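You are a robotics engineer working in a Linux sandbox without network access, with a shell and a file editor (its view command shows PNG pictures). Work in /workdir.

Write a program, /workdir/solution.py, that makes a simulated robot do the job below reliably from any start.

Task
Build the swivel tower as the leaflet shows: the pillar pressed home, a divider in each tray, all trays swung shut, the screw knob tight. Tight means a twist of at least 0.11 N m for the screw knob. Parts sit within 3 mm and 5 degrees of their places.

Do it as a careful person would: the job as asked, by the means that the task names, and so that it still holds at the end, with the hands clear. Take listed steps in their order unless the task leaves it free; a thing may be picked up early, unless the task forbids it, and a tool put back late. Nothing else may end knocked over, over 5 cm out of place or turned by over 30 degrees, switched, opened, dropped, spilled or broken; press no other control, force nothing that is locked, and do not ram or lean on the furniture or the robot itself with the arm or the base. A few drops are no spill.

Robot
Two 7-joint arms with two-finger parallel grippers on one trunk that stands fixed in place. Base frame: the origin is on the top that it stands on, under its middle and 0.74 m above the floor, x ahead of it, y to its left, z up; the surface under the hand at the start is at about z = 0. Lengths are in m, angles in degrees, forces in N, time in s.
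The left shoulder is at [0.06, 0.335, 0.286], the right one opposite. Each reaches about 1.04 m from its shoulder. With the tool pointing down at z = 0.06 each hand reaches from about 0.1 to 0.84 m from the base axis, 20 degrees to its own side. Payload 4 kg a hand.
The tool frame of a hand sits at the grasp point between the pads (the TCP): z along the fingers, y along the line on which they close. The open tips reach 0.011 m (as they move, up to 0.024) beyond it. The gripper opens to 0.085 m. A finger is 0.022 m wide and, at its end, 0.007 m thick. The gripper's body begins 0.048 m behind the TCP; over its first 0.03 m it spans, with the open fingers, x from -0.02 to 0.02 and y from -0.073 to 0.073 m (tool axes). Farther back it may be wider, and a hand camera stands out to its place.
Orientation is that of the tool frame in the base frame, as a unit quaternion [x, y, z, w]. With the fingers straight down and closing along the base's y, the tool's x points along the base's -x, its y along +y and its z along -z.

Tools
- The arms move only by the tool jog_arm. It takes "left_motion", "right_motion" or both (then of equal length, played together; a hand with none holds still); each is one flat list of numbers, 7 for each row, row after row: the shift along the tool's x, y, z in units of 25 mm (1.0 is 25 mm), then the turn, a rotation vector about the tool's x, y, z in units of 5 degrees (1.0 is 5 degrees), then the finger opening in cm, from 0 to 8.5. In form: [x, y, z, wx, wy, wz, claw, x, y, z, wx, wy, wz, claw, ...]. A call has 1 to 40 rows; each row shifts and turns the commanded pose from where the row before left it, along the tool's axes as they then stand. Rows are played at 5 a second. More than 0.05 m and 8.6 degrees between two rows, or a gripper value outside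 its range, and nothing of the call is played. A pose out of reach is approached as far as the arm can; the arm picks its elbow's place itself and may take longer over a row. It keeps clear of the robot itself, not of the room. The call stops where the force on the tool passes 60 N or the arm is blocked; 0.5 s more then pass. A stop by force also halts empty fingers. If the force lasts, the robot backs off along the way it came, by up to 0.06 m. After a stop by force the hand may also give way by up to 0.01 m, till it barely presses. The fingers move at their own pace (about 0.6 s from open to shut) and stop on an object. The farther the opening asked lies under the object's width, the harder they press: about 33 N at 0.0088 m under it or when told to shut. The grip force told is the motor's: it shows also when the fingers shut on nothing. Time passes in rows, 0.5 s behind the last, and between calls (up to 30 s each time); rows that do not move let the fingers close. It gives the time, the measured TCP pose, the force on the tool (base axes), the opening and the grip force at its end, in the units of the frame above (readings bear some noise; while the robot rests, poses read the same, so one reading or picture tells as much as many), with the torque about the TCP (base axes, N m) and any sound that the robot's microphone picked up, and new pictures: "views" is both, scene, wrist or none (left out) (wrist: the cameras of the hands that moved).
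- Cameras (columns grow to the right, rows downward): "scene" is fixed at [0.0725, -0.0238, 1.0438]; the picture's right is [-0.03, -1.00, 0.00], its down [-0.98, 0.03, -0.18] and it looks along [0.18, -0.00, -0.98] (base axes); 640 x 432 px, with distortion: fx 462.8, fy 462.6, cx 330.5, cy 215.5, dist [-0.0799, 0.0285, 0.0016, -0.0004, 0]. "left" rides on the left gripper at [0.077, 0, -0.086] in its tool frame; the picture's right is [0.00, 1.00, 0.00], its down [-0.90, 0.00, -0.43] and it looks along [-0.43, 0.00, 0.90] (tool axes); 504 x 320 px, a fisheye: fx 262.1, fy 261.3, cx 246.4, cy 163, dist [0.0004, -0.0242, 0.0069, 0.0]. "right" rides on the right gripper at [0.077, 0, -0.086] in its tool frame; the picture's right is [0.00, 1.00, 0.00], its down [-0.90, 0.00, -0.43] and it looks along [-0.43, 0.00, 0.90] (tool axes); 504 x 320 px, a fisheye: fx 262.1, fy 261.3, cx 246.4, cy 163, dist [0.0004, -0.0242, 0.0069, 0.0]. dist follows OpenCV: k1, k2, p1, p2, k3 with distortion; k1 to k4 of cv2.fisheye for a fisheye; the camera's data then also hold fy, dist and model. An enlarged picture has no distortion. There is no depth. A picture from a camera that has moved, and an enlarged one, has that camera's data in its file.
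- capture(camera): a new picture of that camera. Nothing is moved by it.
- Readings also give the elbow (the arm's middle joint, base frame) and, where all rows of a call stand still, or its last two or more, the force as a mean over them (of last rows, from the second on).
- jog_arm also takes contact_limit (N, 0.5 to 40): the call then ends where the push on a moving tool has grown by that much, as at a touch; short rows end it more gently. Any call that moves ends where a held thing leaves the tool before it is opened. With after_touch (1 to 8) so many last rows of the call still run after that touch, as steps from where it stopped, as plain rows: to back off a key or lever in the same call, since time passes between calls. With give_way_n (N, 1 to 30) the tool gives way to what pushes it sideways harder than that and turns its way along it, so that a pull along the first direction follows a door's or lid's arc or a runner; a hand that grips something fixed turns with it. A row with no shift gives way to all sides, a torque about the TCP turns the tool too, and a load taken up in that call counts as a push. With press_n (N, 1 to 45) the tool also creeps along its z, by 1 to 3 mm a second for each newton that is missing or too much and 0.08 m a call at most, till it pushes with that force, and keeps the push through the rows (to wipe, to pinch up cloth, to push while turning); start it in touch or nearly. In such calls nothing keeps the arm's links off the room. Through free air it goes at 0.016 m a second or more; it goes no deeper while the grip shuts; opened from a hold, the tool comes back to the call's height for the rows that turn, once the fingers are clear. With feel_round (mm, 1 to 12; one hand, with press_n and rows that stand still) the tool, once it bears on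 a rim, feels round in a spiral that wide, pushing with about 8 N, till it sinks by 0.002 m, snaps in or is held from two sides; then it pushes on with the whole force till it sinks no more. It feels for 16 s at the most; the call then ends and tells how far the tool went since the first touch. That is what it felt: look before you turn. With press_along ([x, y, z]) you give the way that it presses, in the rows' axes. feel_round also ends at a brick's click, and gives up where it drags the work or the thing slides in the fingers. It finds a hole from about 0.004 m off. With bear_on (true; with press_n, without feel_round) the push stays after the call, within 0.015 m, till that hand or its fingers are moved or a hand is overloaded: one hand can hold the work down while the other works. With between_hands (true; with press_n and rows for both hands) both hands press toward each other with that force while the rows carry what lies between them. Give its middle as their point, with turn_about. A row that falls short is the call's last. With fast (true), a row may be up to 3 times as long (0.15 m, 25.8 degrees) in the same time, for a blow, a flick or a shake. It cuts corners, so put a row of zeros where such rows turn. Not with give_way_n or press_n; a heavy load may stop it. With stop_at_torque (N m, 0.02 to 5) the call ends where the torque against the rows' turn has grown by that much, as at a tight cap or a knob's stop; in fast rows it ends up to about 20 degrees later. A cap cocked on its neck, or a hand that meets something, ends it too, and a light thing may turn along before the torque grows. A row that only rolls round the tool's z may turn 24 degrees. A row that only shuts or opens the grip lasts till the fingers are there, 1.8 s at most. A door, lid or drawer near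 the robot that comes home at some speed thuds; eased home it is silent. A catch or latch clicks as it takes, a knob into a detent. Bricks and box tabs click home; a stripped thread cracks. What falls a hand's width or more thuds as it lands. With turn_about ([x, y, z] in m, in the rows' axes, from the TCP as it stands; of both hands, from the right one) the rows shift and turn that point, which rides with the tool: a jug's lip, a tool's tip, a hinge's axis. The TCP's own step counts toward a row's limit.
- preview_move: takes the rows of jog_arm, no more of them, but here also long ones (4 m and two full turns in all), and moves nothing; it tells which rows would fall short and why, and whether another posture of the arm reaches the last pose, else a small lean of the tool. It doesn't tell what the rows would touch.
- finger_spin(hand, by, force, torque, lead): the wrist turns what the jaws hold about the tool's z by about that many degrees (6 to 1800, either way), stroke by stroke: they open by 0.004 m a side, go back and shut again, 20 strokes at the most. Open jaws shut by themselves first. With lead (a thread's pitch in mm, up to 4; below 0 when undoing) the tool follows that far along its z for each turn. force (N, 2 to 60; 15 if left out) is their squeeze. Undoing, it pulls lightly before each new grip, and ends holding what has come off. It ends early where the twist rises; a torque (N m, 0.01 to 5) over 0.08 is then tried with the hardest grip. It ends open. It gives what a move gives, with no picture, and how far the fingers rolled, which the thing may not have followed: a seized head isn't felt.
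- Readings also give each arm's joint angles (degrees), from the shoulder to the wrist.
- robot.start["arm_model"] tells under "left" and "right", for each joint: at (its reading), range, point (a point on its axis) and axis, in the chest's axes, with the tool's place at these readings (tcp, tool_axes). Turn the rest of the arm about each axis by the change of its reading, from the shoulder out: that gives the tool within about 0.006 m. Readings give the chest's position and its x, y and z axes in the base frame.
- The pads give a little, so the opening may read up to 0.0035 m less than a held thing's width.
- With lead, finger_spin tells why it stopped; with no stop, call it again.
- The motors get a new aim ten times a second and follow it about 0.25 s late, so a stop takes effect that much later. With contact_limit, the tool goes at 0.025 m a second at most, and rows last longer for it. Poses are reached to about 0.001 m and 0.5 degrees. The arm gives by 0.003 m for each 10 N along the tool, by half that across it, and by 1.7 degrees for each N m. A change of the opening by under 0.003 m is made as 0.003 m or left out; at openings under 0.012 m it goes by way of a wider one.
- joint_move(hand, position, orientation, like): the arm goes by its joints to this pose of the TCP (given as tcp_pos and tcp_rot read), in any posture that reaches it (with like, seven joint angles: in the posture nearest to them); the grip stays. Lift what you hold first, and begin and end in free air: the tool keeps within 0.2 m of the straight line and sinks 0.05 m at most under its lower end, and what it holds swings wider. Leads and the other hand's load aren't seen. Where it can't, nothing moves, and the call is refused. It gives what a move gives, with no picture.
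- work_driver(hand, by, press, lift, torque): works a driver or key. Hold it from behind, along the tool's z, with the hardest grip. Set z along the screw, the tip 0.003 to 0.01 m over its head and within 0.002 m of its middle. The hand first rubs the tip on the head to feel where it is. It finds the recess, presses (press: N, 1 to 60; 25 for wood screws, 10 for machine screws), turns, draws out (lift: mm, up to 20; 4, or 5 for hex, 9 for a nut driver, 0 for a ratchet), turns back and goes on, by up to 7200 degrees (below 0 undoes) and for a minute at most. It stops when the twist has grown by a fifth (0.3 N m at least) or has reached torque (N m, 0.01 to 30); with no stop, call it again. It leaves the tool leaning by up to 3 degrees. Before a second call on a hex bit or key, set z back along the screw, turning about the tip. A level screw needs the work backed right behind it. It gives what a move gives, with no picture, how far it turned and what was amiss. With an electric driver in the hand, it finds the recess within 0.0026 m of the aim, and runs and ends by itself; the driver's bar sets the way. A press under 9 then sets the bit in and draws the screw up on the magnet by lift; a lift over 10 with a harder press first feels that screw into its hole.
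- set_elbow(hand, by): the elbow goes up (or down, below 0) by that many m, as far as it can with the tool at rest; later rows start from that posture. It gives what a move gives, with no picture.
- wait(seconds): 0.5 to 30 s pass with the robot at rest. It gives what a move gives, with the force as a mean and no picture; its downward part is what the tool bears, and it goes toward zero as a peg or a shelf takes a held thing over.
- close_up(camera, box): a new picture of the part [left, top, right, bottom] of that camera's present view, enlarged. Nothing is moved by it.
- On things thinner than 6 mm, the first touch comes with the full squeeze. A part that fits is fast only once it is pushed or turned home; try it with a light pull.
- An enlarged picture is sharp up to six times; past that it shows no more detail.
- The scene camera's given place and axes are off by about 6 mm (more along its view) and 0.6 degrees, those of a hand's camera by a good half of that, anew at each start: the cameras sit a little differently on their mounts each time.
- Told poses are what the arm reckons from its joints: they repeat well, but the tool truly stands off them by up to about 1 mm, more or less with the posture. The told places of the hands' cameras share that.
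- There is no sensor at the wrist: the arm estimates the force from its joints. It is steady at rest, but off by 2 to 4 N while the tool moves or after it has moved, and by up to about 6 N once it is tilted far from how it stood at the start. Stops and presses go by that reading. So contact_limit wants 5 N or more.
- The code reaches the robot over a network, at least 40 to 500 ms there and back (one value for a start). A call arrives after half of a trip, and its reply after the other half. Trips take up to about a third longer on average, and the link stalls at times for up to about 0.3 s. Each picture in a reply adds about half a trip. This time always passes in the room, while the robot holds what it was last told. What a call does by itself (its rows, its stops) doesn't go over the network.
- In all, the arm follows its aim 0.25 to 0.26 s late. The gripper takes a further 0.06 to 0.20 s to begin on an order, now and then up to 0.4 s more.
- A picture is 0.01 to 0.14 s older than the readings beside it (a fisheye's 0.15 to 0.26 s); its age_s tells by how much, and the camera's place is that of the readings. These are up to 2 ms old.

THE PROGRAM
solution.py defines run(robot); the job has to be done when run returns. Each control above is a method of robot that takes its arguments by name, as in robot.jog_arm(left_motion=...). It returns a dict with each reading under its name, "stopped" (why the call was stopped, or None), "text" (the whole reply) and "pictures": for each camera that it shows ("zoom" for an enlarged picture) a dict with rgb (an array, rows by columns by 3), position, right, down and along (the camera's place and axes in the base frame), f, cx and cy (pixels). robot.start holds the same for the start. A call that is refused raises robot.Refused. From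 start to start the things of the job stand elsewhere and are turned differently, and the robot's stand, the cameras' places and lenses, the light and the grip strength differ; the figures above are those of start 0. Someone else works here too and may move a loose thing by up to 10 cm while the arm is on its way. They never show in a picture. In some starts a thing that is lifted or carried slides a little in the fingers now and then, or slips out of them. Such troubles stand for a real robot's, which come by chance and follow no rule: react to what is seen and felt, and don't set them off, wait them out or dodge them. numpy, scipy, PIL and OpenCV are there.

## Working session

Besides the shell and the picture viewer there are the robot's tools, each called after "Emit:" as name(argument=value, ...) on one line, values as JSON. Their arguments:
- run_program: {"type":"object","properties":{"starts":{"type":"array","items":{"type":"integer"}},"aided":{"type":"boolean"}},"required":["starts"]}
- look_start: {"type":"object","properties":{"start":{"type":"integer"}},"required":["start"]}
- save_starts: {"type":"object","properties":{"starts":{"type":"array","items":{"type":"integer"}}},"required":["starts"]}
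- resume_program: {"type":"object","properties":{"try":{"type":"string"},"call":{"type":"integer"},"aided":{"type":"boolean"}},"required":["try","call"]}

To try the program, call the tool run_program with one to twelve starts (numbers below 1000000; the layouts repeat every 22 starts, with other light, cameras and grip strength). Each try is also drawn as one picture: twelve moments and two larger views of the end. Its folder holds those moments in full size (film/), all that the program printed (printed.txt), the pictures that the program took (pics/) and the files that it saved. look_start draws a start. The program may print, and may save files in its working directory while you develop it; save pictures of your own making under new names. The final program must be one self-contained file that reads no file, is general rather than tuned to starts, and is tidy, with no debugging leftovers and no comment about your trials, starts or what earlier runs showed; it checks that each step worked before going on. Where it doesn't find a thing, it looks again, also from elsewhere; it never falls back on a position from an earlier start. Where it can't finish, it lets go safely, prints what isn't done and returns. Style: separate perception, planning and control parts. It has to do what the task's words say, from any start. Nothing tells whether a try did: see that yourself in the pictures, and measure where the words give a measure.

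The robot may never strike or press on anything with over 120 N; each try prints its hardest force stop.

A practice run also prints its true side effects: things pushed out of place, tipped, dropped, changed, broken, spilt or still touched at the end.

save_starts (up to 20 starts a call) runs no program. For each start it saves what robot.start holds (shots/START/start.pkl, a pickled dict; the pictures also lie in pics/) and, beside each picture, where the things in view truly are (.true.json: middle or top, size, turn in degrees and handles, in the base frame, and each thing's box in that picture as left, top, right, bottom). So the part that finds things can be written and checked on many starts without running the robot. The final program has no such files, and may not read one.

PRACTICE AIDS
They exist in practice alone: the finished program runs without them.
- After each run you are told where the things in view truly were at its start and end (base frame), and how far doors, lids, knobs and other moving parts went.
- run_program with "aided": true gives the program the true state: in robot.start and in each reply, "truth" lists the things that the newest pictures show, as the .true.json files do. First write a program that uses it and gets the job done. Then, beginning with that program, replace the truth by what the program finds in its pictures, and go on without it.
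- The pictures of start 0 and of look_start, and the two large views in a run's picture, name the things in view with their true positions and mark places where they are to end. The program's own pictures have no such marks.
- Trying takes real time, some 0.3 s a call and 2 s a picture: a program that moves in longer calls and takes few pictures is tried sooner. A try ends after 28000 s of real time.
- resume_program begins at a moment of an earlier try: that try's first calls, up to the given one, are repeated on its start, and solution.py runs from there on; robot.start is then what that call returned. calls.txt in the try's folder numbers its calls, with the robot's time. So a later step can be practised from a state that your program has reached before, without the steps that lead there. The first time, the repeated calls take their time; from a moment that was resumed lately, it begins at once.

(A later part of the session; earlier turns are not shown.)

```bash
cd /workdir; ls; wc -l src/*; cat src/00_head* src/10_geometry* src/20_shapes*
```

```text
build.sh
dev
pics
runs
shots
solution.py
src
start0
    22 src/00_head.py
   157 src/10_geometry.py
   261 src/20_shapes.py
   720 src/30_perception.py
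   722 src/40_planning.py
   169 src/50_control.py
   671 src/60_job.py
  2722 total
"""Builds the swivel tower: pillar, five trays with a divider each, lid and screw knob.

The file has five parts: geometry, the shapes of the parts and of the hand, perception
(outlines fitted to pictures), planning (grips and arm routes), control (the robot's calls),
and then the job that ties them together.  Lengths are in metres and angles in degrees.
"""
import colorsys
import contextlib
import functools
import itertools
from dataclasses import dataclass, field, replace

import cv2
import numpy as np
from scipy.spatial.distance import cdist
from scipy.spatial.transform import Rotation

MM = 0.001


class Trouble(Exception):
    """A step did not work; the message says how."""


# ======================================================================================
# Geometry
# ======================================================================================

inv = np.linalg.inv
norm = np.linalg.norm


def shift(x=0.0, y=0.0, z=0.0):
    pose = np.eye(4)
    pose[:3, 3] = x, y, z
    return pose


def turn(vector):
    """The pose of a rotation vector given in radians."""
    pose = np.eye(4)
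    pose[:3, :3] = cv2.Rodrigues(np.array(vector, float))[0]
    return pose


def turn_x(angle):
    return turn([np.radians(angle), 0, 0])


def turn_y(angle):
    return turn([0, np.radians(angle), 0])


def turn_z(angle):
    return turn([0, 0, np.radians(angle)])


def rotation_vector(pose):
    return Rotation.from_matrix(pose[:3, :3]).as_rotvec()


def nudge(step):
    """The pose of a small step: three shifts and a rotation vector."""
    return shift(*step[:3]) @ turn(step[3:])


def step_between(start, end):
    change = inv(start) @ end
    return np.r_[change[:3, 3], rotation_vector(change)]


def place(pose, points):
    return np.asarray(points, float) @ pose[:3, :3].T + pose[:3, 3]


def yaw_of(pose):
    return np.degrees(np.arctan2(pose[1, 0], pose[0, 0]))


def tilt_of(pose):
    return np.degrees(np.arccos(np.clip(pose[2, 2], -1, 1)))


def wrap(angle):
    return (angle + 180) % 360 - 180


def apart(a, b):
    """The level distance between two poses."""
    return norm(a[:2, 3] - b[:2, 3])


def levelled(pose, height=0.0):
    """The pose without its tilt, at a given height."""
    return shift(*pose[:2, 3], height) @ turn_z(yaw_of(pose))


def unit(vectors):
    return vectors / (norm(vectors, axis=-1, keepdims=True) + 1e-12)


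DOWN = turn_y(180)


@dataclass
class Solid:
    """A box, or a cylinder or tube along its own z, round the origin of `pose`."""
    pose: np.ndarray
    half: np.ndarray
    round: bool = False
    bore: float = 0.0

    def moved(self, pose):
        return Solid(pose @ self.pose, self.half, self.round, self.bore)

    def local(self, points):
        return (points - self.pose[:3, 3]) @ self.pose[:3, :3]

    def distance(self, points):
        """Signed distances of points from the surface."""
        p = self.local(points)
        out = abs(p) - self.half
        if self.round:
            radius = np.hypot(p[..., 0], p[..., 1])
            aside = np.maximum(radius - self.half[0], self.bore - radius if self.bore else -1)
            out = np.stack([aside, out[..., 2]], -1)
        return norm(np.maximum(out, 0), axis=-1) + np.minimum(out.max(-1), 0)

    def hides(self, eye, points, depth=1.5 * MM):
        """Whether the sight line to each point runs through more than `depth` of the solid."""
        start = self.local(eye)
        ray = self.local(points) - start + 1e-12
        low, high = (-self.half - start) / ray, (self.half - start) / ray
        enter = np.maximum(np.minimum(low, high).max(-1), 0)
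        leave = np.minimum(np.maximum(low, high).min(-1), 1)

        def within(radius):
            a, b = (ray[..., :2] ** 2).sum(-1), ray[..., :2] @ start[:2]
            root = np.sqrt(np.maximum(b * b - a * (start[:2] @ start[:2] - radius ** 2), 0))
            return np.clip((root - b) / a, enter, leave) - np.clip((-root - b) / a, enter, leave)

        share = within(self.half[0]) if self.round else leave - enter
        if self.bore:
            share -= within(self.bore)
        return share * norm(ray, axis=-1) > depth

    def surface(self, spacing):
        """Points spread over the surface."""
        ticks = [np.linspace(-1, 1, int(np.ceil(2 * h / spacing)) + 1) for h in self.half]
        grid = np.stack(np.meshgrid(*ticks), -1).reshape(-1, 3)
        grid = grid[abs(grid).max(1) == 1]
        if self.round:
            grid[:, :2] = unit(grid[:, :2]) * abs(grid[:, :2]).max(1, keepdims=True)
        return place(self.pose, grid * self.half)


def box(x, y, z):
    """A box from its three spans in millimetres."""
    spans = np.array([x, y, z], float) * MM
    return Solid(shift(*spans.mean(1)), abs(spans[:, 1] - spans[:, 0]) / 2)


def cylinder(radius, z, at=(0, 0), bore=0):
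    """An upright cylinder or tube, in millimetres."""
    half = np.array([radius, radius, abs(z[1] - z[0]) / 2]) * MM
    return Solid(shift(at[0] * MM, at[1] * MM, np.mean(z) * MM), half, True, bore * MM)


def bar(start, end, width, thickness):
    """A box between two (y, z) points that is `width` wide along x, in millimetres."""
    start, end = np.array(start, float), np.array(end, float)
    angle = np.degrees(np.arctan2(*(end - start)[::-1]))
    half = np.array([width, norm(end - start), thickness]) / 2 * MM
    return Solid(shift(0, *(start + end) / 2 * MM) @ turn_x(angle), half)


def clearance(points, solids):
    """The least distance between points and solids."""
    return min((solid.distance(points).min() for solid in solids), default=1.0)


# ======================================================================================
# Shapes of the parts and of the hand (in millimetres)
#
# Foot, trays, dividers and lid share one frame: the origin is under the middle of a tray,
# y points to the rod and -x to the pillar.
# ======================================================================================

ROD_AT, PEG_AT = (0, 52), (-49.5, 0)
ROD, PEG = shift(0, ROD_AT[1] * MM), shift(PEG_AT[0] * MM)
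FOOT_TOP, TRAY_HEIGHT, TRAY_FLOOR = 15 * MM, 24 * MM, 3 * MM
ROD_SHOULDER, STUD_TOP, PEG_TOP = 140 * MM, 152 * MM, 29 * MM
STAND_TOP, SLOT_FLOOR, SLOT_PITCH = 4 * MM, 8 * MM, 26 * MM
LID_SEAT, THREAD_START, THREAD_END, THREAD_PITCH = 135.5 * MM, 149.3 * MM, 143.3 * MM, MM
TRAY_HUES = {"blue tray": 220, "green tray": 135, "yellow tray": 47, "orange tray": 23,
             "red tray": 1}


def swung(angle, height=0.0):
    """The pose in the tower of a tray that is swung open by an angle."""
    return shift(z=height) @ ROD @ turn_z(angle) @ inv(ROD)


def arc(radius, z, at=(0, 0), span=(0, 360), white=0, spacing=4):
    """Edge samples (point, direction, white) along a level circle.

    `white` is 1 where the inner side is the whiter one, -1 for the outer side, 0 if unknown.
    """
    length = np.radians(span[1] - span[0])
    count = max(int(np.ceil(length * radius / spacing)), int(np.ceil(length * 2.5)))
    angle = np.radians(span[0]) + (np.arange(count) + 0.5) * length / count
    c, s, one = np.cos(angle), np.sin(angle), np.ones(count)
    points = np.stack([at[0] + radius * c, at[1] + radius * s, z * one], 1) * MM
    return np.c_[points, -s, c, 0 * one, white * one]


def line(start, end, white=0, spacing=4):
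    """Edge samples along a line; `white` is 1 where its left side is the whiter one."""
    start, end = np.array(start, float), np.array(end, float)
    count = int(np.ceil(norm(end - start) / spacing))
    points = start + ((np.arange(count) + 0.5) / count)[:, None] * (end - start)
    return np.c_[points * MM, np.tile(np.r_[unit(end - start), white], (count, 1))]


def polygon(corners, spacing=4):
    return np.vstack([line(*ends, spacing=spacing) for ends in zip(corners, corners[1:])])


def rectangle(width, length, z, at=(0, 0), corner=0, white=0):
    """Edge samples round a level rectangle with rounded corners."""
    x, y = width / 2 - corner, length / 2 - corner
    centres = np.array([(x, y), (-x, y), (-x, -y), (x, -y)]) + at
    edges = []
    for k, out in enumerate(np.array([(0, 1), (-1, 0), (0, -1), (1, 0)]) * corner):
        edges.append(line([*centres[k] + out, z], [*centres[(k + 1) % 4] + out, z], white))
        if corner:
            edges.append(arc(corner, z, centres[k], (90 * k, 90 * k + 90), white))
    return np.vstack(edges)


@dataclass
class Post:
    """A bare upright cylinder, which shows as two lines."""
    radius: float
    span: tuple
    at: tuple = (0, 0)
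    spacing: float = 4

    def samples(self, eye):
        toward = eye[:2] / MM - self.at
        lean = np.arccos(self.radius / max(norm(toward), self.radius))
        angles = np.arctan2(toward[1], toward[0]) + np.array([lean, -lean])
        sides = np.array(self.at) + self.radius * np.c_[np.cos(angles), np.sin(angles)]
        return np.vstack([line([*side, self.span[0]], [*side, self.span[1]], 0, self.spacing)
                          for side in sides])


@dataclass
class Cap:
    """A short upright cylinder with rounded edges, which shows as one closed curve."""
    radius: float
    span: tuple
    rounding: float

    def samples(self, eye):
        ring = arc(self.radius - self.rounding, np.mean(self.span), spacing=1.5)
        points, out = ring[:, :3], unit(ring[:, :3] * [1, 1, 0])
        sight = unit(eye - points)
        normal = unit(out * sight[:, 2:] - np.outer((out * sight).sum(1), [0, 0, 1]))
        rise = np.sign(normal[:, 2]) * (np.ptp(self.span) / 2 - self.rounding)
        points = points + (np.outer(rise, [0, 0, 1]) + normal * self.rounding) * MM
        return np.c_[points, np.cross(sight, normal), ring[:, 6]]


@dataclass(eq=False)
class Shape:
    """What a part looks like and the room that it takes."""
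    edges: list                                  # sharp edges, as arrays of samples
    solids: list
    curved: list = field(default_factory=list)   # posts, caps and pieces

    def samples(self, eye):
        """All edge samples as seen from `eye`, a point in the shape's frame."""
        return np.vstack([*self.edges, *(surface.samples(eye) for surface in self.curved)])

    def marks(self):
        """The shape less its first outline, the round middle that matches at any turn."""
        return Shape(self.edges[1:], self.solids, self.curved)

    def skin(self):
        """A few points that span the shape."""
        return np.vstack([solid.surface(0.025) for solid in self.solids])

    def middle(self):
        skin = self.skin()
        return shift(*(skin.min(0) + skin.max(0)) / 2)

    def extended(self, edges=(), curved=()):
        return Shape([*self.edges, *edges], self.solids, [*self.curved, *curved])


@dataclass
class Piece:
    """The outline of a shape that sits at a pose within another shape."""
    shape: Shape
    pose: np.ndarray

    def samples(self, eye):
        samples = self.shape.samples(place(inv(self.pose), eye))
        return np.c_[place(self.pose, samples[:, :3]), samples[:, 3:6] @ self.pose[:3, :3].T,
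                     samples[:, 6]]


FOOT_MIDDLE = (-6.5, 8.5)
FOOT_OUTLINE = rectangle(124, 126, 15, FOOT_MIDDLE, corner=14.5)
FOOT = Shape(
    [FOOT_OUTLINE, arc(2, 152, ROD_AT, spacing=1.5), arc(3.2, 29, PEG_AT, spacing=2)],
    [box((-68.5, 55.5), (-54.5, 71.5), (0, 15)), cylinder(5, (15, 140), ROD_AT),
     cylinder(3, (140, 151), ROD_AT), cylinder(4, (15, 28), PEG_AT)],
    [Post(5, (18, 137), ROD_AT), Post(3, (142, 150), ROD_AT), Post(4.3, (16, 26), PEG_AT)])

TRAY_RIM = np.vstack([arc(41, 24, span=(105, 435), white=1), arc(37.8, 24, white=-1)])
TRAY_SLEEVE = np.vstack([arc(9.55, 24, ROD_AT, (-50, 230), white=1, spacing=2),
                         arc(5.4, 24, ROD_AT, white=-1, spacing=2)])
HANDLE = Piece(Shape([arc(4.6, 43, spacing=1.5), arc(4.6, 46.7, spacing=1.5)], [],
                     [Post(4.6, (43.3, 46.4), spacing=0.8)]), shift(z=12 * MM) @ turn_x(90))
RIM = Shape([TRAY_RIM], [])
TRAY = Shape([TRAY_RIM, TRAY_SLEEVE],
             [cylinder(41, (0, 24), bore=37.7), cylinder(41, (0, 3)),
              cylinder(9.5, (0, 24), ROD_AT), cylinder(4.5, (41, 48.5)).moved(HANDLE.pose)],
             [HANDLE])


def flute(x):
    """How far the wave of corrugated card lies from the middle of a divider's top edge."""
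    return -1.2 * np.sin(2 * np.pi * (x + 1.0) / 7.77)


DIVIDER = Shape([rectangle(74, 3, 20)], [box((-37, 37), (-1.5, 1.5), (0, 20))])

SLOT_LINES = np.vstack([line((-37, y, 28), (37, y, 28)) for y in range(-52, 53, 26)])
RACK = Shape([rectangle(90, 128, 14)], [box((-45, 45), (-64, 64), (0, 14))])

STAND_OUTLINE = rectangle(40, 40, 4)
STAND = Shape([STAND_OUTLINE], [box((-20, 20), (-20, 20), (0, 4)), cylinder(4, (4, 18))])

PILLAR = Shape(
    [arc(8, 120.5, spacing=2), arc(2.6, 129, spacing=2), arc(8, 0.3, spacing=1.5)],
    [cylinder(8, (0, 120.5)), cylinder(4, (120.5, 128))],
    [Post(8, (2, 119)), Post(4, (121, 126))])


def lid_ears(z):
    return [arc(12.5, z, ROD_AT, (-5, 185), spacing=2), arc(5.4, z, ROD_AT, spacing=2),
            arc(11, z, PEG_AT, (85, 275), spacing=2), arc(4.6, z, PEG_AT, spacing=2)]


LID_DISC = np.vstack([arc(42, 7, span=(112, 157)), arc(42, 7, span=(203, 428))])
LID = Shape([LID_DISC, *lid_ears(7), arc(8.6, 24)],
            [cylinder(42, (0, 7)), cylinder(12.5, (3, 7), ROD_AT), cylinder(11, (3, 7), PEG_AT),
             cylinder(8.5, (7, 24))])

KNOB = Shape([], [cylinder(13, (10, 19)), cylinder(9, (0, 21))], [Cap(14, (6.5, 21), 3)])


@dataclass
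class Looks:
    """How a part looks from any side."""
    shape: Shape
    patches: np.ndarray    # samples just under the surfaces that have the part's colour
    spin: float            # the least turn about its z that leaves it the same
    voids: tuple = ()      # samples of where its straight edges must have ended


def card_outline(corners, spacing):
    """Edge samples along some (x, z) corners on both faces of a divider."""
    return [polygon([(x, y, z) for x, z in corners], spacing) for y in (1.5, -1.5)]


CARD = ((37, 20), (-37, 20), (-37, 2), (-35, 0), (35, 0), (37, 2), (37, 20))
CUT_CORNERS = Shape([edge for end in (1, -1)
                     for edge in card_outline(((35.4 * end, 0.4), (36.6 * end, 1.6)), 0.3)],
                    DIVIDER.solids)
LOOKS = {
    PILLAR: Looks(PILLAR.extended([arc(4, 120.5, spacing=2)]),
                  np.vstack([arc(7.7, z) for z in range(20, 101, 20)]), 0),
    TRAY: Looks(TRAY.extended([arc(41, 0, span=(105, 435)), arc(5.4, 0, ROD_AT, spacing=2),
                               arc(9.5, 0, ROD_AT, (-50, 230), spacing=2)],
                              [Post(41, (0, 24)), Post(9.5, (0, 24), ROD_AT)]),
                np.vstack([arc(18, 2.7, spacing=1), arc(40.7, 12)]), 360),
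    DIVIDER: Looks(Shape(card_outline(CARD, 3), DIVIDER.solids),
                   np.vstack([line((-30, y, 10), (30, y, 10)) for y in (1.1, -1.1)]), 180,
                   [line((42 * end, 0, z), (54 * end, 0, z)) for end in (1, -1) for z in (0, 20)]),
    LID: Looks(LID.extended([arc(42, 0), *lid_ears(3)], [Post(8.5, (8, 23))]),
               np.vstack([arc(26, 6.8), arc(26, 0.2)]), 360),
    KNOB: Looks(KNOB.extended([arc(9, 0, spacing=2)], [Post(9, (0, 6), spacing=2)]),
                np.vstack([arc(12.8, 14), arc(11, 18.8), arc(11, 10.2)]), 0)}


def finger_reach(gap):
    """How far the finger tips stand beyond the TCP at an opening."""
    return (np.sqrt(57.15 ** 2 - (gap / MM / 2 - 5.5) ** 2) - 33.2) * MM


def pad_outline(gap):
    """The edges of both pads that the hand's camera sees, in the tool frame."""
    tip, edges = finger_reach(gap) / MM - 0.4, []
    for inner, outer in np.outer((1, -1), gap / MM / 2 + np.array([0, 8.3])):
        corners = [(-10.1, inner, tip - 35.1), (-10.1, inner, tip), (9.3, inner, tip),
                   (9.3, outer, tip), (9.3, outer, tip - 35.1), (9.3, inner, tip - 35.1)]
        edges.append(polygon(corners, 1.5))
    return Shape(edges, [])


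def finger_solids(gap):
    """The parts of both fingers that go down round a thing, in the tool frame."""
    inner, tip = gap / MM / 2, finger_reach(gap) / MM
    return [box((-11, 11), (side * inner, side * (inner + thickness)), span)
            for side in (1, -1)
            for thickness, span in ((6.5, (tip - 7, tip)), (12.5, (tip - 44, tip - 7)))]


def hand_solids(gap):
    """The gripper behind its fingers, with the camera and the wrist, in the tool frame."""
    inner, tip = gap / MM / 2, finger_reach(gap) / MM
    knuckle = 57 + 10 * gap / 0.085
    solids = [box((-30, 30), (-42, 42), (-105, -68)), cylinder(40, (-290, -105)),
              box((-57, -31), (-17, 17), (-125, -87)), box((62, 100), (-14, 14), (-120, -93)),
              box((30, 82), (-48, 48), (-176, -140))]
    for side in (1, -1):
        joint = (side * (inner + 8), tip - 44)
        solids += [bar(joint, (side * 13, -78), 39, 12),
                   bar((side * (inner + 14), tip - 40), (side * knuckle, -62), 27, 14),
                   bar((side * (knuckle + 4), -58), (side * 32, -92), 27, 16)]
    return solids


def hand_at(pose, gap):
    """The solids of a whole hand."""
    return [solid.moved(pose) for solid in hand_solids(gap) + finger_solids(gap)]
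```

```bash
cd /workdir; sed -n 1,420p src/30_perception*
```

```text
# ======================================================================================
# Perception
# ======================================================================================

@dataclass(eq=False)
class Body:
    """A shape at a pose; fits move it along and about the axes of `pivot`, a pose within it."""
    shape: Shape
    pose: np.ndarray
    pivot: np.ndarray = field(default_factory=shift)

    @property
    def frame(self):
        return self.pose @ self.pivot

    def step(self, change):
        self.pose = self.frame @ nudge(change) @ inv(self.pivot)

    def solids(self):
        return [solid.moved(self.pose) for solid in self.shape.solids]

    def skin(self):
        return place(self.pose, self.shape.skin())


def assembly(shown, hidden=()):
    """One shape made of several bodies; the hidden ones add no outlines."""
    return Shape([], [solid for body in (*shown, *hidden) for solid in body.solids()],
                 [Piece(body.shape, body.pose) for body in shown])


class Mount:
    """How a camera truly sits against its told place, and how well that is known."""

    def __init__(self, place_doubt, angle_doubt):
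        self.error = np.eye(4)
        self.weight = np.diag(np.repeat([place_doubt, np.radians(angle_doubt)], 3) ** -2.0)

    def pin(self, point, off):
        """Notes that a known point, given in the camera's frame, is seen `off` from its place."""
        self.error = self.error @ shift(*-off)
        lever = np.c_[np.eye(3), np.cross(np.eye(3), point).T]
        self.weight = self.weight + lever.T @ lever / (0.15 * MM) ** 2


def told_pose(picture):
    """The pose of the camera that took a picture: x to the right, y down, z along the view."""
    pose = shift(*picture["position"])
    pose[:3, :3] = Rotation.from_matrix(
        np.array([picture[axis] for axis in ("right", "down", "along")]).T).as_matrix()
    return pose


class Camera:
    """The lens of a picture at a told pose; `cover` holds the solids of the hand that carries it."""

    def __init__(self, picture, told, mount, cover):
        self.picture, self.told, self.mount, self.cover = picture, told, mount, cover
        self.size = np.array(picture["rgb"].shape[1::-1])

    @property
    def pose(self):
        return self.told @ self.mount.error

    def project(self, points):
        """The pixels of points, and whether they lie in the picture."""
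        picture, pose = self.picture, self.pose
        p = (points - pose[:3, 3]) @ pose[:3, :3]
        flat = p[..., :2] / np.maximum(p[..., 2:], 1e-3)
        square = (flat ** 2).sum(-1, keepdims=True) + 1e-12
        if picture.get("model") == "fisheye":
            angle = np.arctan(np.sqrt(square))
            bend = np.polyval([*picture["dist"][::-1], 1], angle ** 2)
            flat = flat * angle * bend / np.sqrt(square)
        elif picture.get("dist") is not None:
            k1, k2, p1, p2, k3 = picture["dist"]
            flat = (flat * (np.polyval([k3, k2, k1, 1], square) + 2 * flat @ [[p2], [p1]])
                    + square * [p2, p1])
        focal = [picture["f"], picture.get("fy", picture["f"])]
        pixels = flat * focal + [picture["cx"], picture["cy"]]
        inside = (pixels > 2).all(-1) & (pixels < self.size - 3).all(-1) & (square[..., 0] < 3.2)
        return pixels, inside

    def visible(self, points, solids=()):
        seen, eye = self.project(points)[1], self.pose[:3, 3]
        for solid in [*self.cover, *solids]:
            seen &= ~solid.hides(eye, points)
        return seen


class View(Camera):
    """A camera with the picture that it took."""

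    def __init__(self, picture, mount, cover=()):
        super().__init__(picture, told_pose(picture), mount, cover)
        rgb = cv2.GaussianBlur(picture["rgb"].astype(np.float32), (0, 0), 0.6)
        self.colours = np.dstack([rgb, rgb.min(2)])

    def read(self, pixels):
        """Red, green, blue and whiteness at a two-dimensional array of pixels."""
        return cv2.remap(self.colours, pixels.astype(np.float32), None, cv2.INTER_LINEAR,
                         borderMode=cv2.BORDER_REPLICATE)

    def colour(self, points, solids=()):
        """The median colour of the points in sight, or None if there are too few."""
        seen = self.visible(points, solids)
        if seen.sum() < 8:
            return None
        return np.median(self.read(self.project(points[seen])[0][None])[0, :, :3], axis=0)


class EdgeTrace:
    """The edges that a view shows across the visible samples of a body's outline."""
    STEP = 0.5

    def __init__(self, body, view, solids):
        self.view, self.body = view, body
        eye = place(inv(body.pose), view.pose[:3, 3])
        samples = body.shape.samples(eye)
        points = place(body.pose, samples[:, :3])
        seen = view.visible(points, [*solids, *body.solids()])
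        along = samples[:, 3:6] @ body.pose[:3, :3].T
        pixels = view.project(points)[0]
        slope = np.stack([view.project(points + 1e-5 * axis)[0] - pixels
                          for axis in np.eye(3)], -1) / 1e-5
        tangent = np.einsum("nij,nj->ni", slope, along)
        seen &= norm(tangent, axis=1) > 0.2 * norm(slope[:, 0], axis=1)
        self.total, self.count = len(samples), int(seen.sum())
        self.local, self.white = samples[seen, :3], samples[seen, 6]
        self.points, self.pixels, self.tangent = points[seen], pixels[seen], unit(tangent[seen])
        self.normal = self.tangent[:, ::-1] * [-1, 1]
        self.pull = np.einsum("ni,nij->nj", self.normal, slope[seen])

    def response(self, pose):
        """How far each edge moves, in pixels, per step of whatever has that pose."""
        pull = self.pull @ pose[:3, :3]
        return np.c_[pull, np.cross(place(inv(pose), self.points), pull)]

    def scan(self, reach):
        """Finds the edges within `reach` pixels: their offsets and strengths."""
        ticks = np.arange(-np.ceil(reach / self.STEP) - 3, np.ceil(reach / self.STEP) + 4)
        across = self.pixels[:, None] + (ticks * self.STEP)[:, None] * self.normal[:, None]
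        left, middle, right = (self.view.read(across + side * self.tangent[:, None])
                               for side in (-1, 0, 1))
        colour = (left + middle + right) / 3
        rise = colour[:, 2:] - colour[:, :-2]
        slant = norm((right - left)[:, 1:-1, :3], axis=2) / 2 / np.sqrt(3)
        size = np.where(self.white[:, None] == 0, norm(rise[..., :3], axis=2) / np.sqrt(3),
                        np.maximum(rise[..., 3] * -self.white[:, None], 0))
        before, peak, after = size[:, :-2], size[:, 1:-1], size[:, 2:]
        contrast = peak / (colour[:, 2:-2, :3].mean(2) + 25)
        strength = contrast ** 2 / (contrast ** 2 + 0.05 ** 2)
        strength *= peak ** 2 / (peak ** 2 + (2 * slant[:, 1:-1]) ** 2 + 1e-6)
        self.strength = np.where((peak > before) & (peak >= after), strength, 0)
        bend = np.minimum(before - 2 * peak + after, -1e-6)
        self.offset = (ticks[2:-2] + np.clip((before - after) / (2 * bend), -1, 1)) * self.STEP

    def nearest(self, blur):
        """For each sample, the offset and the weight of the likeliest edge."""
        weight = self.strength * np.exp(-0.5 * (self.offset / blur[:, None]) ** 2)
        best = np.arange(self.count), weight.argmax(1)
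        return self.offset[best], weight[best]

    def blur(self, doubt):
        """A doubt in metres as pixels."""
        return np.hypot(norm(self.pull, axis=1) * doubt, 0.6)

    def votes(self, steps, doubt):
        """The support of the edges for each of some small steps of the body."""
        moves = self.response(self.body.frame) @ steps.T
        self.scan(min(abs(moves).max(), 80) + 1)
        sigma = np.median(self.blur(doubt)) / self.STEP
        spread = cv2.GaussianBlur(self.strength.astype(np.float32), (2 * int(3 * sigma) + 1, 1),
                                  sigma) * sigma * np.sqrt(2 * np.pi)
        width = spread.shape[1]
        index = np.clip(np.rint(moves / self.STEP).astype(int) + width // 2, 0, width - 1)
        return np.take_along_axis(np.minimum(spread, 1), index, 1).sum(0)


def traces_of(body, views, solids):
    traces = (EdgeTrace(body, view, solids) for view in views)
    return [trace for trace in traces if trace.count >= 6]


def in_metres(six):
    """Three lengths in millimetres and three angles in degrees as metres and radians."""
    return np.array(six, float) * np.repeat([MM, np.pi / 180], 3)


def search(body, views, span, solids=(), ticks=15):
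    """Moves a body to the best place on a grid of steps within `span` (mm and degrees)."""
    span = in_metres(span)
    axes = [np.linspace(-s, s, ticks) if s else [0] for s in span]
    steps = np.array(list(itertools.product(*axes)))
    doubt = max(span[:3].max(), 0.04 * span[3:].max()) / (ticks - 1)
    traces = traces_of(body, views, solids)
    if traces:
        votes = sum(trace.votes(steps, doubt) for trace in traces)
        votes *= 1 - 0.03 * ((steps / np.maximum(span, 1e-9)) ** 2).sum(1)
        body.step(steps[votes.argmax()])


def refine(bodies, views, freedom, solids=(), mounts=(), doubts=(1.0, 0.6, 0.4, 0.25)):
    """Fits bodies to the edges next to their outlines, and with them the given mounts.

    `freedom` tells how far a body may be off along and about its axes (mm and degrees).
    """
    size = 6 * (len(bodies) + len(mounts))
    stiffness = np.diag(np.maximum(in_metres(freedom), 1e-7) ** -2.0)
    starts = [body.frame for body in bodies] + [mount.error for mount in mounts]
    priors = [stiffness] * len(bodies) + [mount.weight for mount in mounts]
    for doubt in doubts:
        matrix, vector = np.zeros((size, size)), np.zeros(size)
        now = [body.frame for body in bodies] + [mount.error for mount in mounts]
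        for k, prior in enumerate(priors):
            matrix[6 * k:6 * k + 6, 6 * k:6 * k + 6] = prior
            vector[6 * k:6 * k + 6] = prior @ step_between(now[k], starts[k])
        for k, body in enumerate(bodies):
            others = [s for other in bodies if other is not body for s in other.solids()]
            for trace in traces_of(body, views, [*solids, *others]):
                blur = trace.blur(doubt * MM)
                trace.scan(2.5 * blur.max())
                offset, weight = trace.nearest(blur)
                rows = np.zeros((trace.count, size))
                rows[:, 6 * k:6 * k + 6] = trace.response(body.frame)
                if trace.view.mount in mounts:
                    m = 6 * (len(bodies) + mounts.index(trace.view.mount))
                    rows[:, m:m + 6] = -trace.response(trace.view.pose)
                weight = weight / trace.blur(0.3 * MM) ** 2
                matrix += rows.T @ (rows * weight[:, None])
                vector += rows.T @ (offset * weight)
        step = np.linalg.solve(matrix, vector).reshape(-1, 6)
        for body, change in zip(bodies, step):
            body.step(change)
        for mount, change in zip(mounts, step[len(bodies):]):
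            mount.error = mount.error @ nudge(change)


def support(body, view, solids=()):
    """The share of a body's visible outline that lies on edges, and the share that is visible."""
    trace = EdgeTrace(body, view, solids)
    if trace.count < 6:
        return 0.0, 0.0
    blur = trace.blur(0.4 * MM)
    trace.scan(2 * blur.max())
    return trace.nearest(blur)[1].mean(), trace.count / trace.total


def agreement(body, views, solids=(), least_seen=0.4):
    """The mean support of the three best views that show enough of a body."""
    found = [support(body, view, solids) for view in views]
    shares = [share for share, seen in found if seen > least_seen]
    return np.mean(sorted(shares)[-3:]) if shares else 0.0


def hue_of(body, views, samples, solids=()):
    """The hue and the saturation at some samples of a body; None for both if none are in sight."""
    colours = [view.colour(place(body.pose, samples[:, :3]), solids) for view in views]
    colours = [colour / (colour.max() + 10) for colour in colours if colour is not None]
    if not colours:
        return None, None
    hue, saturation, _ = colorsys.rgb_to_hsv(*np.median(colours, axis=0))
    return 360 * hue, saturation


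def has_colour(name, hue, saturation):
    """Whether a colour suits the named part."""
    if hue is None:
        return False
    if name in TRAY_HUES:
        nearest = min(TRAY_HUES, key=lambda tray: abs(wrap(TRAY_HUES[tray] - hue)))
        return saturation > 0.2 and name == nearest
    if name == "lid":
        return 15 < hue < 50
    if name == "knob":
        return 0.1 < saturation < 0.75 and abs(wrap(hue - 5)) < 24
    return saturation < 0.2


def flute_contrast(divider, view, solids, steps):
    """For each small step of a divider, how plainly its flute shows and ends where it should."""
    x = np.arange(-44.5, 45)
    x = x[(abs(flute(x)) > 0.6) & (abs(abs(x) - 37) > 1.2)]
    light, dark = (np.c_[x, side * flute(x), np.full(len(x), 20)] * MM for side in (1, -1))
    seen = view.visible(place(divider.pose, light), solids)
    x, shades = x[seen], []
    if (abs(x) < 37).sum() < 12:
        return np.zeros(len(steps))
    for points in (light, dark):
        points = place(inv(divider.pivot), points[seen])
        moved = points + steps[:, None, :3] + np.cross(steps[:, None, 3:], points)
        shades.append(view.read(view.project(place(divider.frame, moved))[0])[..., :3].mean(2))
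    contrast = (shades[0] - shades[1]) / (shades[0] + shades[1] + 10)
    beyond = sum(np.maximum(contrast[:, side * x > 37].sum(1), 0) for side in (1, -1))
    return (contrast[:, abs(x) < 37].sum(1) - beyond) / (abs(x) < 37).sum()


class Plan:
    """The directions of the edges that some views show, laid out on a level plane."""
    CELL = 2 * MM

    def __init__(self, views, height, region, solids=()):
        self.corner, far = np.array(region, float)
        coarse = np.ceil((far - self.corner) / (4 * self.CELL)).astype(int)
        x, y = (self.corner[k] + (4 * np.arange(coarse[k]) + 1.5) * self.CELL for k in (0, 1))
        points = np.dstack([*np.meshgrid(x, y), np.full(coarse[::-1], height)])
        total, self.field = 1e-3, 0
        for view in views:
            pixels = view.project(points)[0]
            detail = np.minimum(*(norm(np.gradient(pixels, axis=k), axis=2) for k in (0, 1))) / 4
            weight = view.visible(points, solids) * np.minimum(detail, 1.3) ** 3
            weight = cv2.resize(cv2.erode(weight, None), None, fx=4, fy=4)[..., None]
            colour = view.read(cv2.resize(pixels, None, fx=4, fy=4))[..., :3]
            colour = cv2.GaussianBlur(np.log(colour + 20), (0, 0), 0.6)
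            dx, dy = (cv2.Sobel(colour, -1, *order, scale=0.125) for order in ((1, 0), (0, 1)))
            xx, yy, xy = (cv2.transform(product, np.ones((1, 3)) / 3)
                          for product in (dx * dx, dy * dy, dx * dy))
            self.field += weight * np.dstack([yy - xx, -2 * xy]) / (xx + yy + 0.03 ** 2)[..., None]
            total += weight
        self.field = (self.field / total).astype(np.float32)

    def template(self, outline, yaw):
        """The cells of a turned outline and the directions expected there."""
        cells = np.rint(place(turn_z(yaw), outline[:, :3])[:, :2] / self.CELL).astype(int)
        x, y = place(turn_z(yaw), outline[:, 3:6]).T[:2]
        return cells, np.c_[x * x - y * y, 2 * x * y] / len(outline)

    def match(self, outline, yaw):
        """How well a turned outline fits at each cell."""
        cells, directions = self.template(outline, yaw)
        half = abs(cells).max()
        kernel = np.zeros((2 * half + 1, 2 * half + 1, 2), np.float32)
        np.add.at(kernel, (cells[:, 1] + half, cells[:, 0] + half), directions)
        return sum(cv2.filter2D(self.field[..., k], -1, kernel[..., k],
                                borderType=cv2.BORDER_CONSTANT) for k in (0, 1))

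    def peaks(self, outline, yaws, count):
        """The poses at which an outline fits best, the best first."""
        scores = np.array([self.match(outline, yaw) for yaw in yaws])
        best = scores.max(0)
        rows, columns = np.nonzero((best == cv2.dilate(best, np.ones((15, 15)))) & (best > 0.15))
        order = np.argsort(-best[rows, columns])[:count]
        return [shift(*self.corner + np.array([c, r]) * self.CELL)
                @ turn_z(yaws[scores[:, r, c].argmax()])
                for r, c in zip(rows[order], columns[order])]

    def heading(self, outline, pose):
        """The pose, turned on the spot to where an outline fits best."""
        centre = np.rint((pose[:2, 3] - self.corner) / self.CELL).astype(int)

        def score(yaw):
            cells, directions = self.template(outline, yaw)
            column, row = np.clip(cells + centre, 0, np.array(self.field.shape[1::-1]) - 1).T
            return (self.field[row, column] * directions).sum()

        return shift(*pose[:3, 3]) @ turn_z(max(range(0, 360, 3), key=score))


class Finder:
    """Finds the parts that stand on the table, within a region that some views show."""

    def __init__(self, views, region, solids=()):
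        self.views, self.region, self.solids, self.plans = views, region, list(solids), {}

    def plan(self, height):
        if height not in self.plans:
            self.plans[height] = Plan(self.views, height * MM, self.region, self.solids)
        return self.plans[height]

    def settle(self, shape, pose, turning=4):
        """A body fitted on the table near a pose, and how well the views agree with it."""
        body = Body(shape, pose)
        views = sorted((view for view in self.views if view.visible(pose[None, :3, 3]).all()),
                       key=lambda view: norm(view.pose[:3, 3] - pose[:3, 3])
                       / view.picture["f"])[:4] or self.views
        search(body, views, (3, 3, 0, 0, 0, turning), self.solids, ticks=7)
        refine([body], views, (3, 3, 0, 0, 0, turning), self.solids, doubts=(0.8, 0.5, 0.3))
        return agreement(body, views, self.solids, 0.25), body

    @staticmethod
    def best(found, least):
        score, body = max(found, key=lambda item: item[0], default=(0, None))
        return body if score >= least else None

    def rims(self):
        return [Body(RIM, pose) for pose in self.plan(24).peaks(TRAY_RIM, [0], 5)]

    def find(self, name):
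        """A thing by its name, or None."""
        if name in TRAY_HUES:
            return self.best([(score, body) for score, body in self.trays
                              if has_colour(name, *hue_of(body, self.views, arc(18, 3)))], 0.33)
        return {"foot": self.foot, "rack": self.rack, "pillar": self.pillar, "lid": self.lid,
                "knob": self.knob}[name]()

    def trays(self):
        """What may be trays, each with its score."""
        plan = self.plan(24)
        return [self.settle(TRAY, plan.heading(TRAY_SLEEVE, pose))
                for pose in plan.peaks(TRAY_RIM, [0], 9)]

    def lid(self):
        plan = self.plan(6)
        found = [self.settle(LID, plan.heading(np.vstack(LID.edges[:-1]), pose))
                 for pose in plan.peaks(arc(42, 7), [0], 9)]
        return self.best([(score, body) for score, body in found
                          if has_colour("lid", *hue_of(body, self.views, arc(26, 7)))], 0.55)

    def foot(self, shape=FOOT):
        square = rectangle(125, 125, 15, corner=14.5)
        centre = shift(*-np.array(FOOT_MIDDLE) * MM)
        return self.best([self.settle(shape, pose @ turn_z(quarter) @ centre)
                          for pose in self.plan(15).peaks(square, range(0, 90, 5), 3)
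                          for quarter in range(0, 360, 90)], 0.5)

    def rack(self):
        """The rack; its dividers tell its place best, as its outline half matches a slot away."""
```

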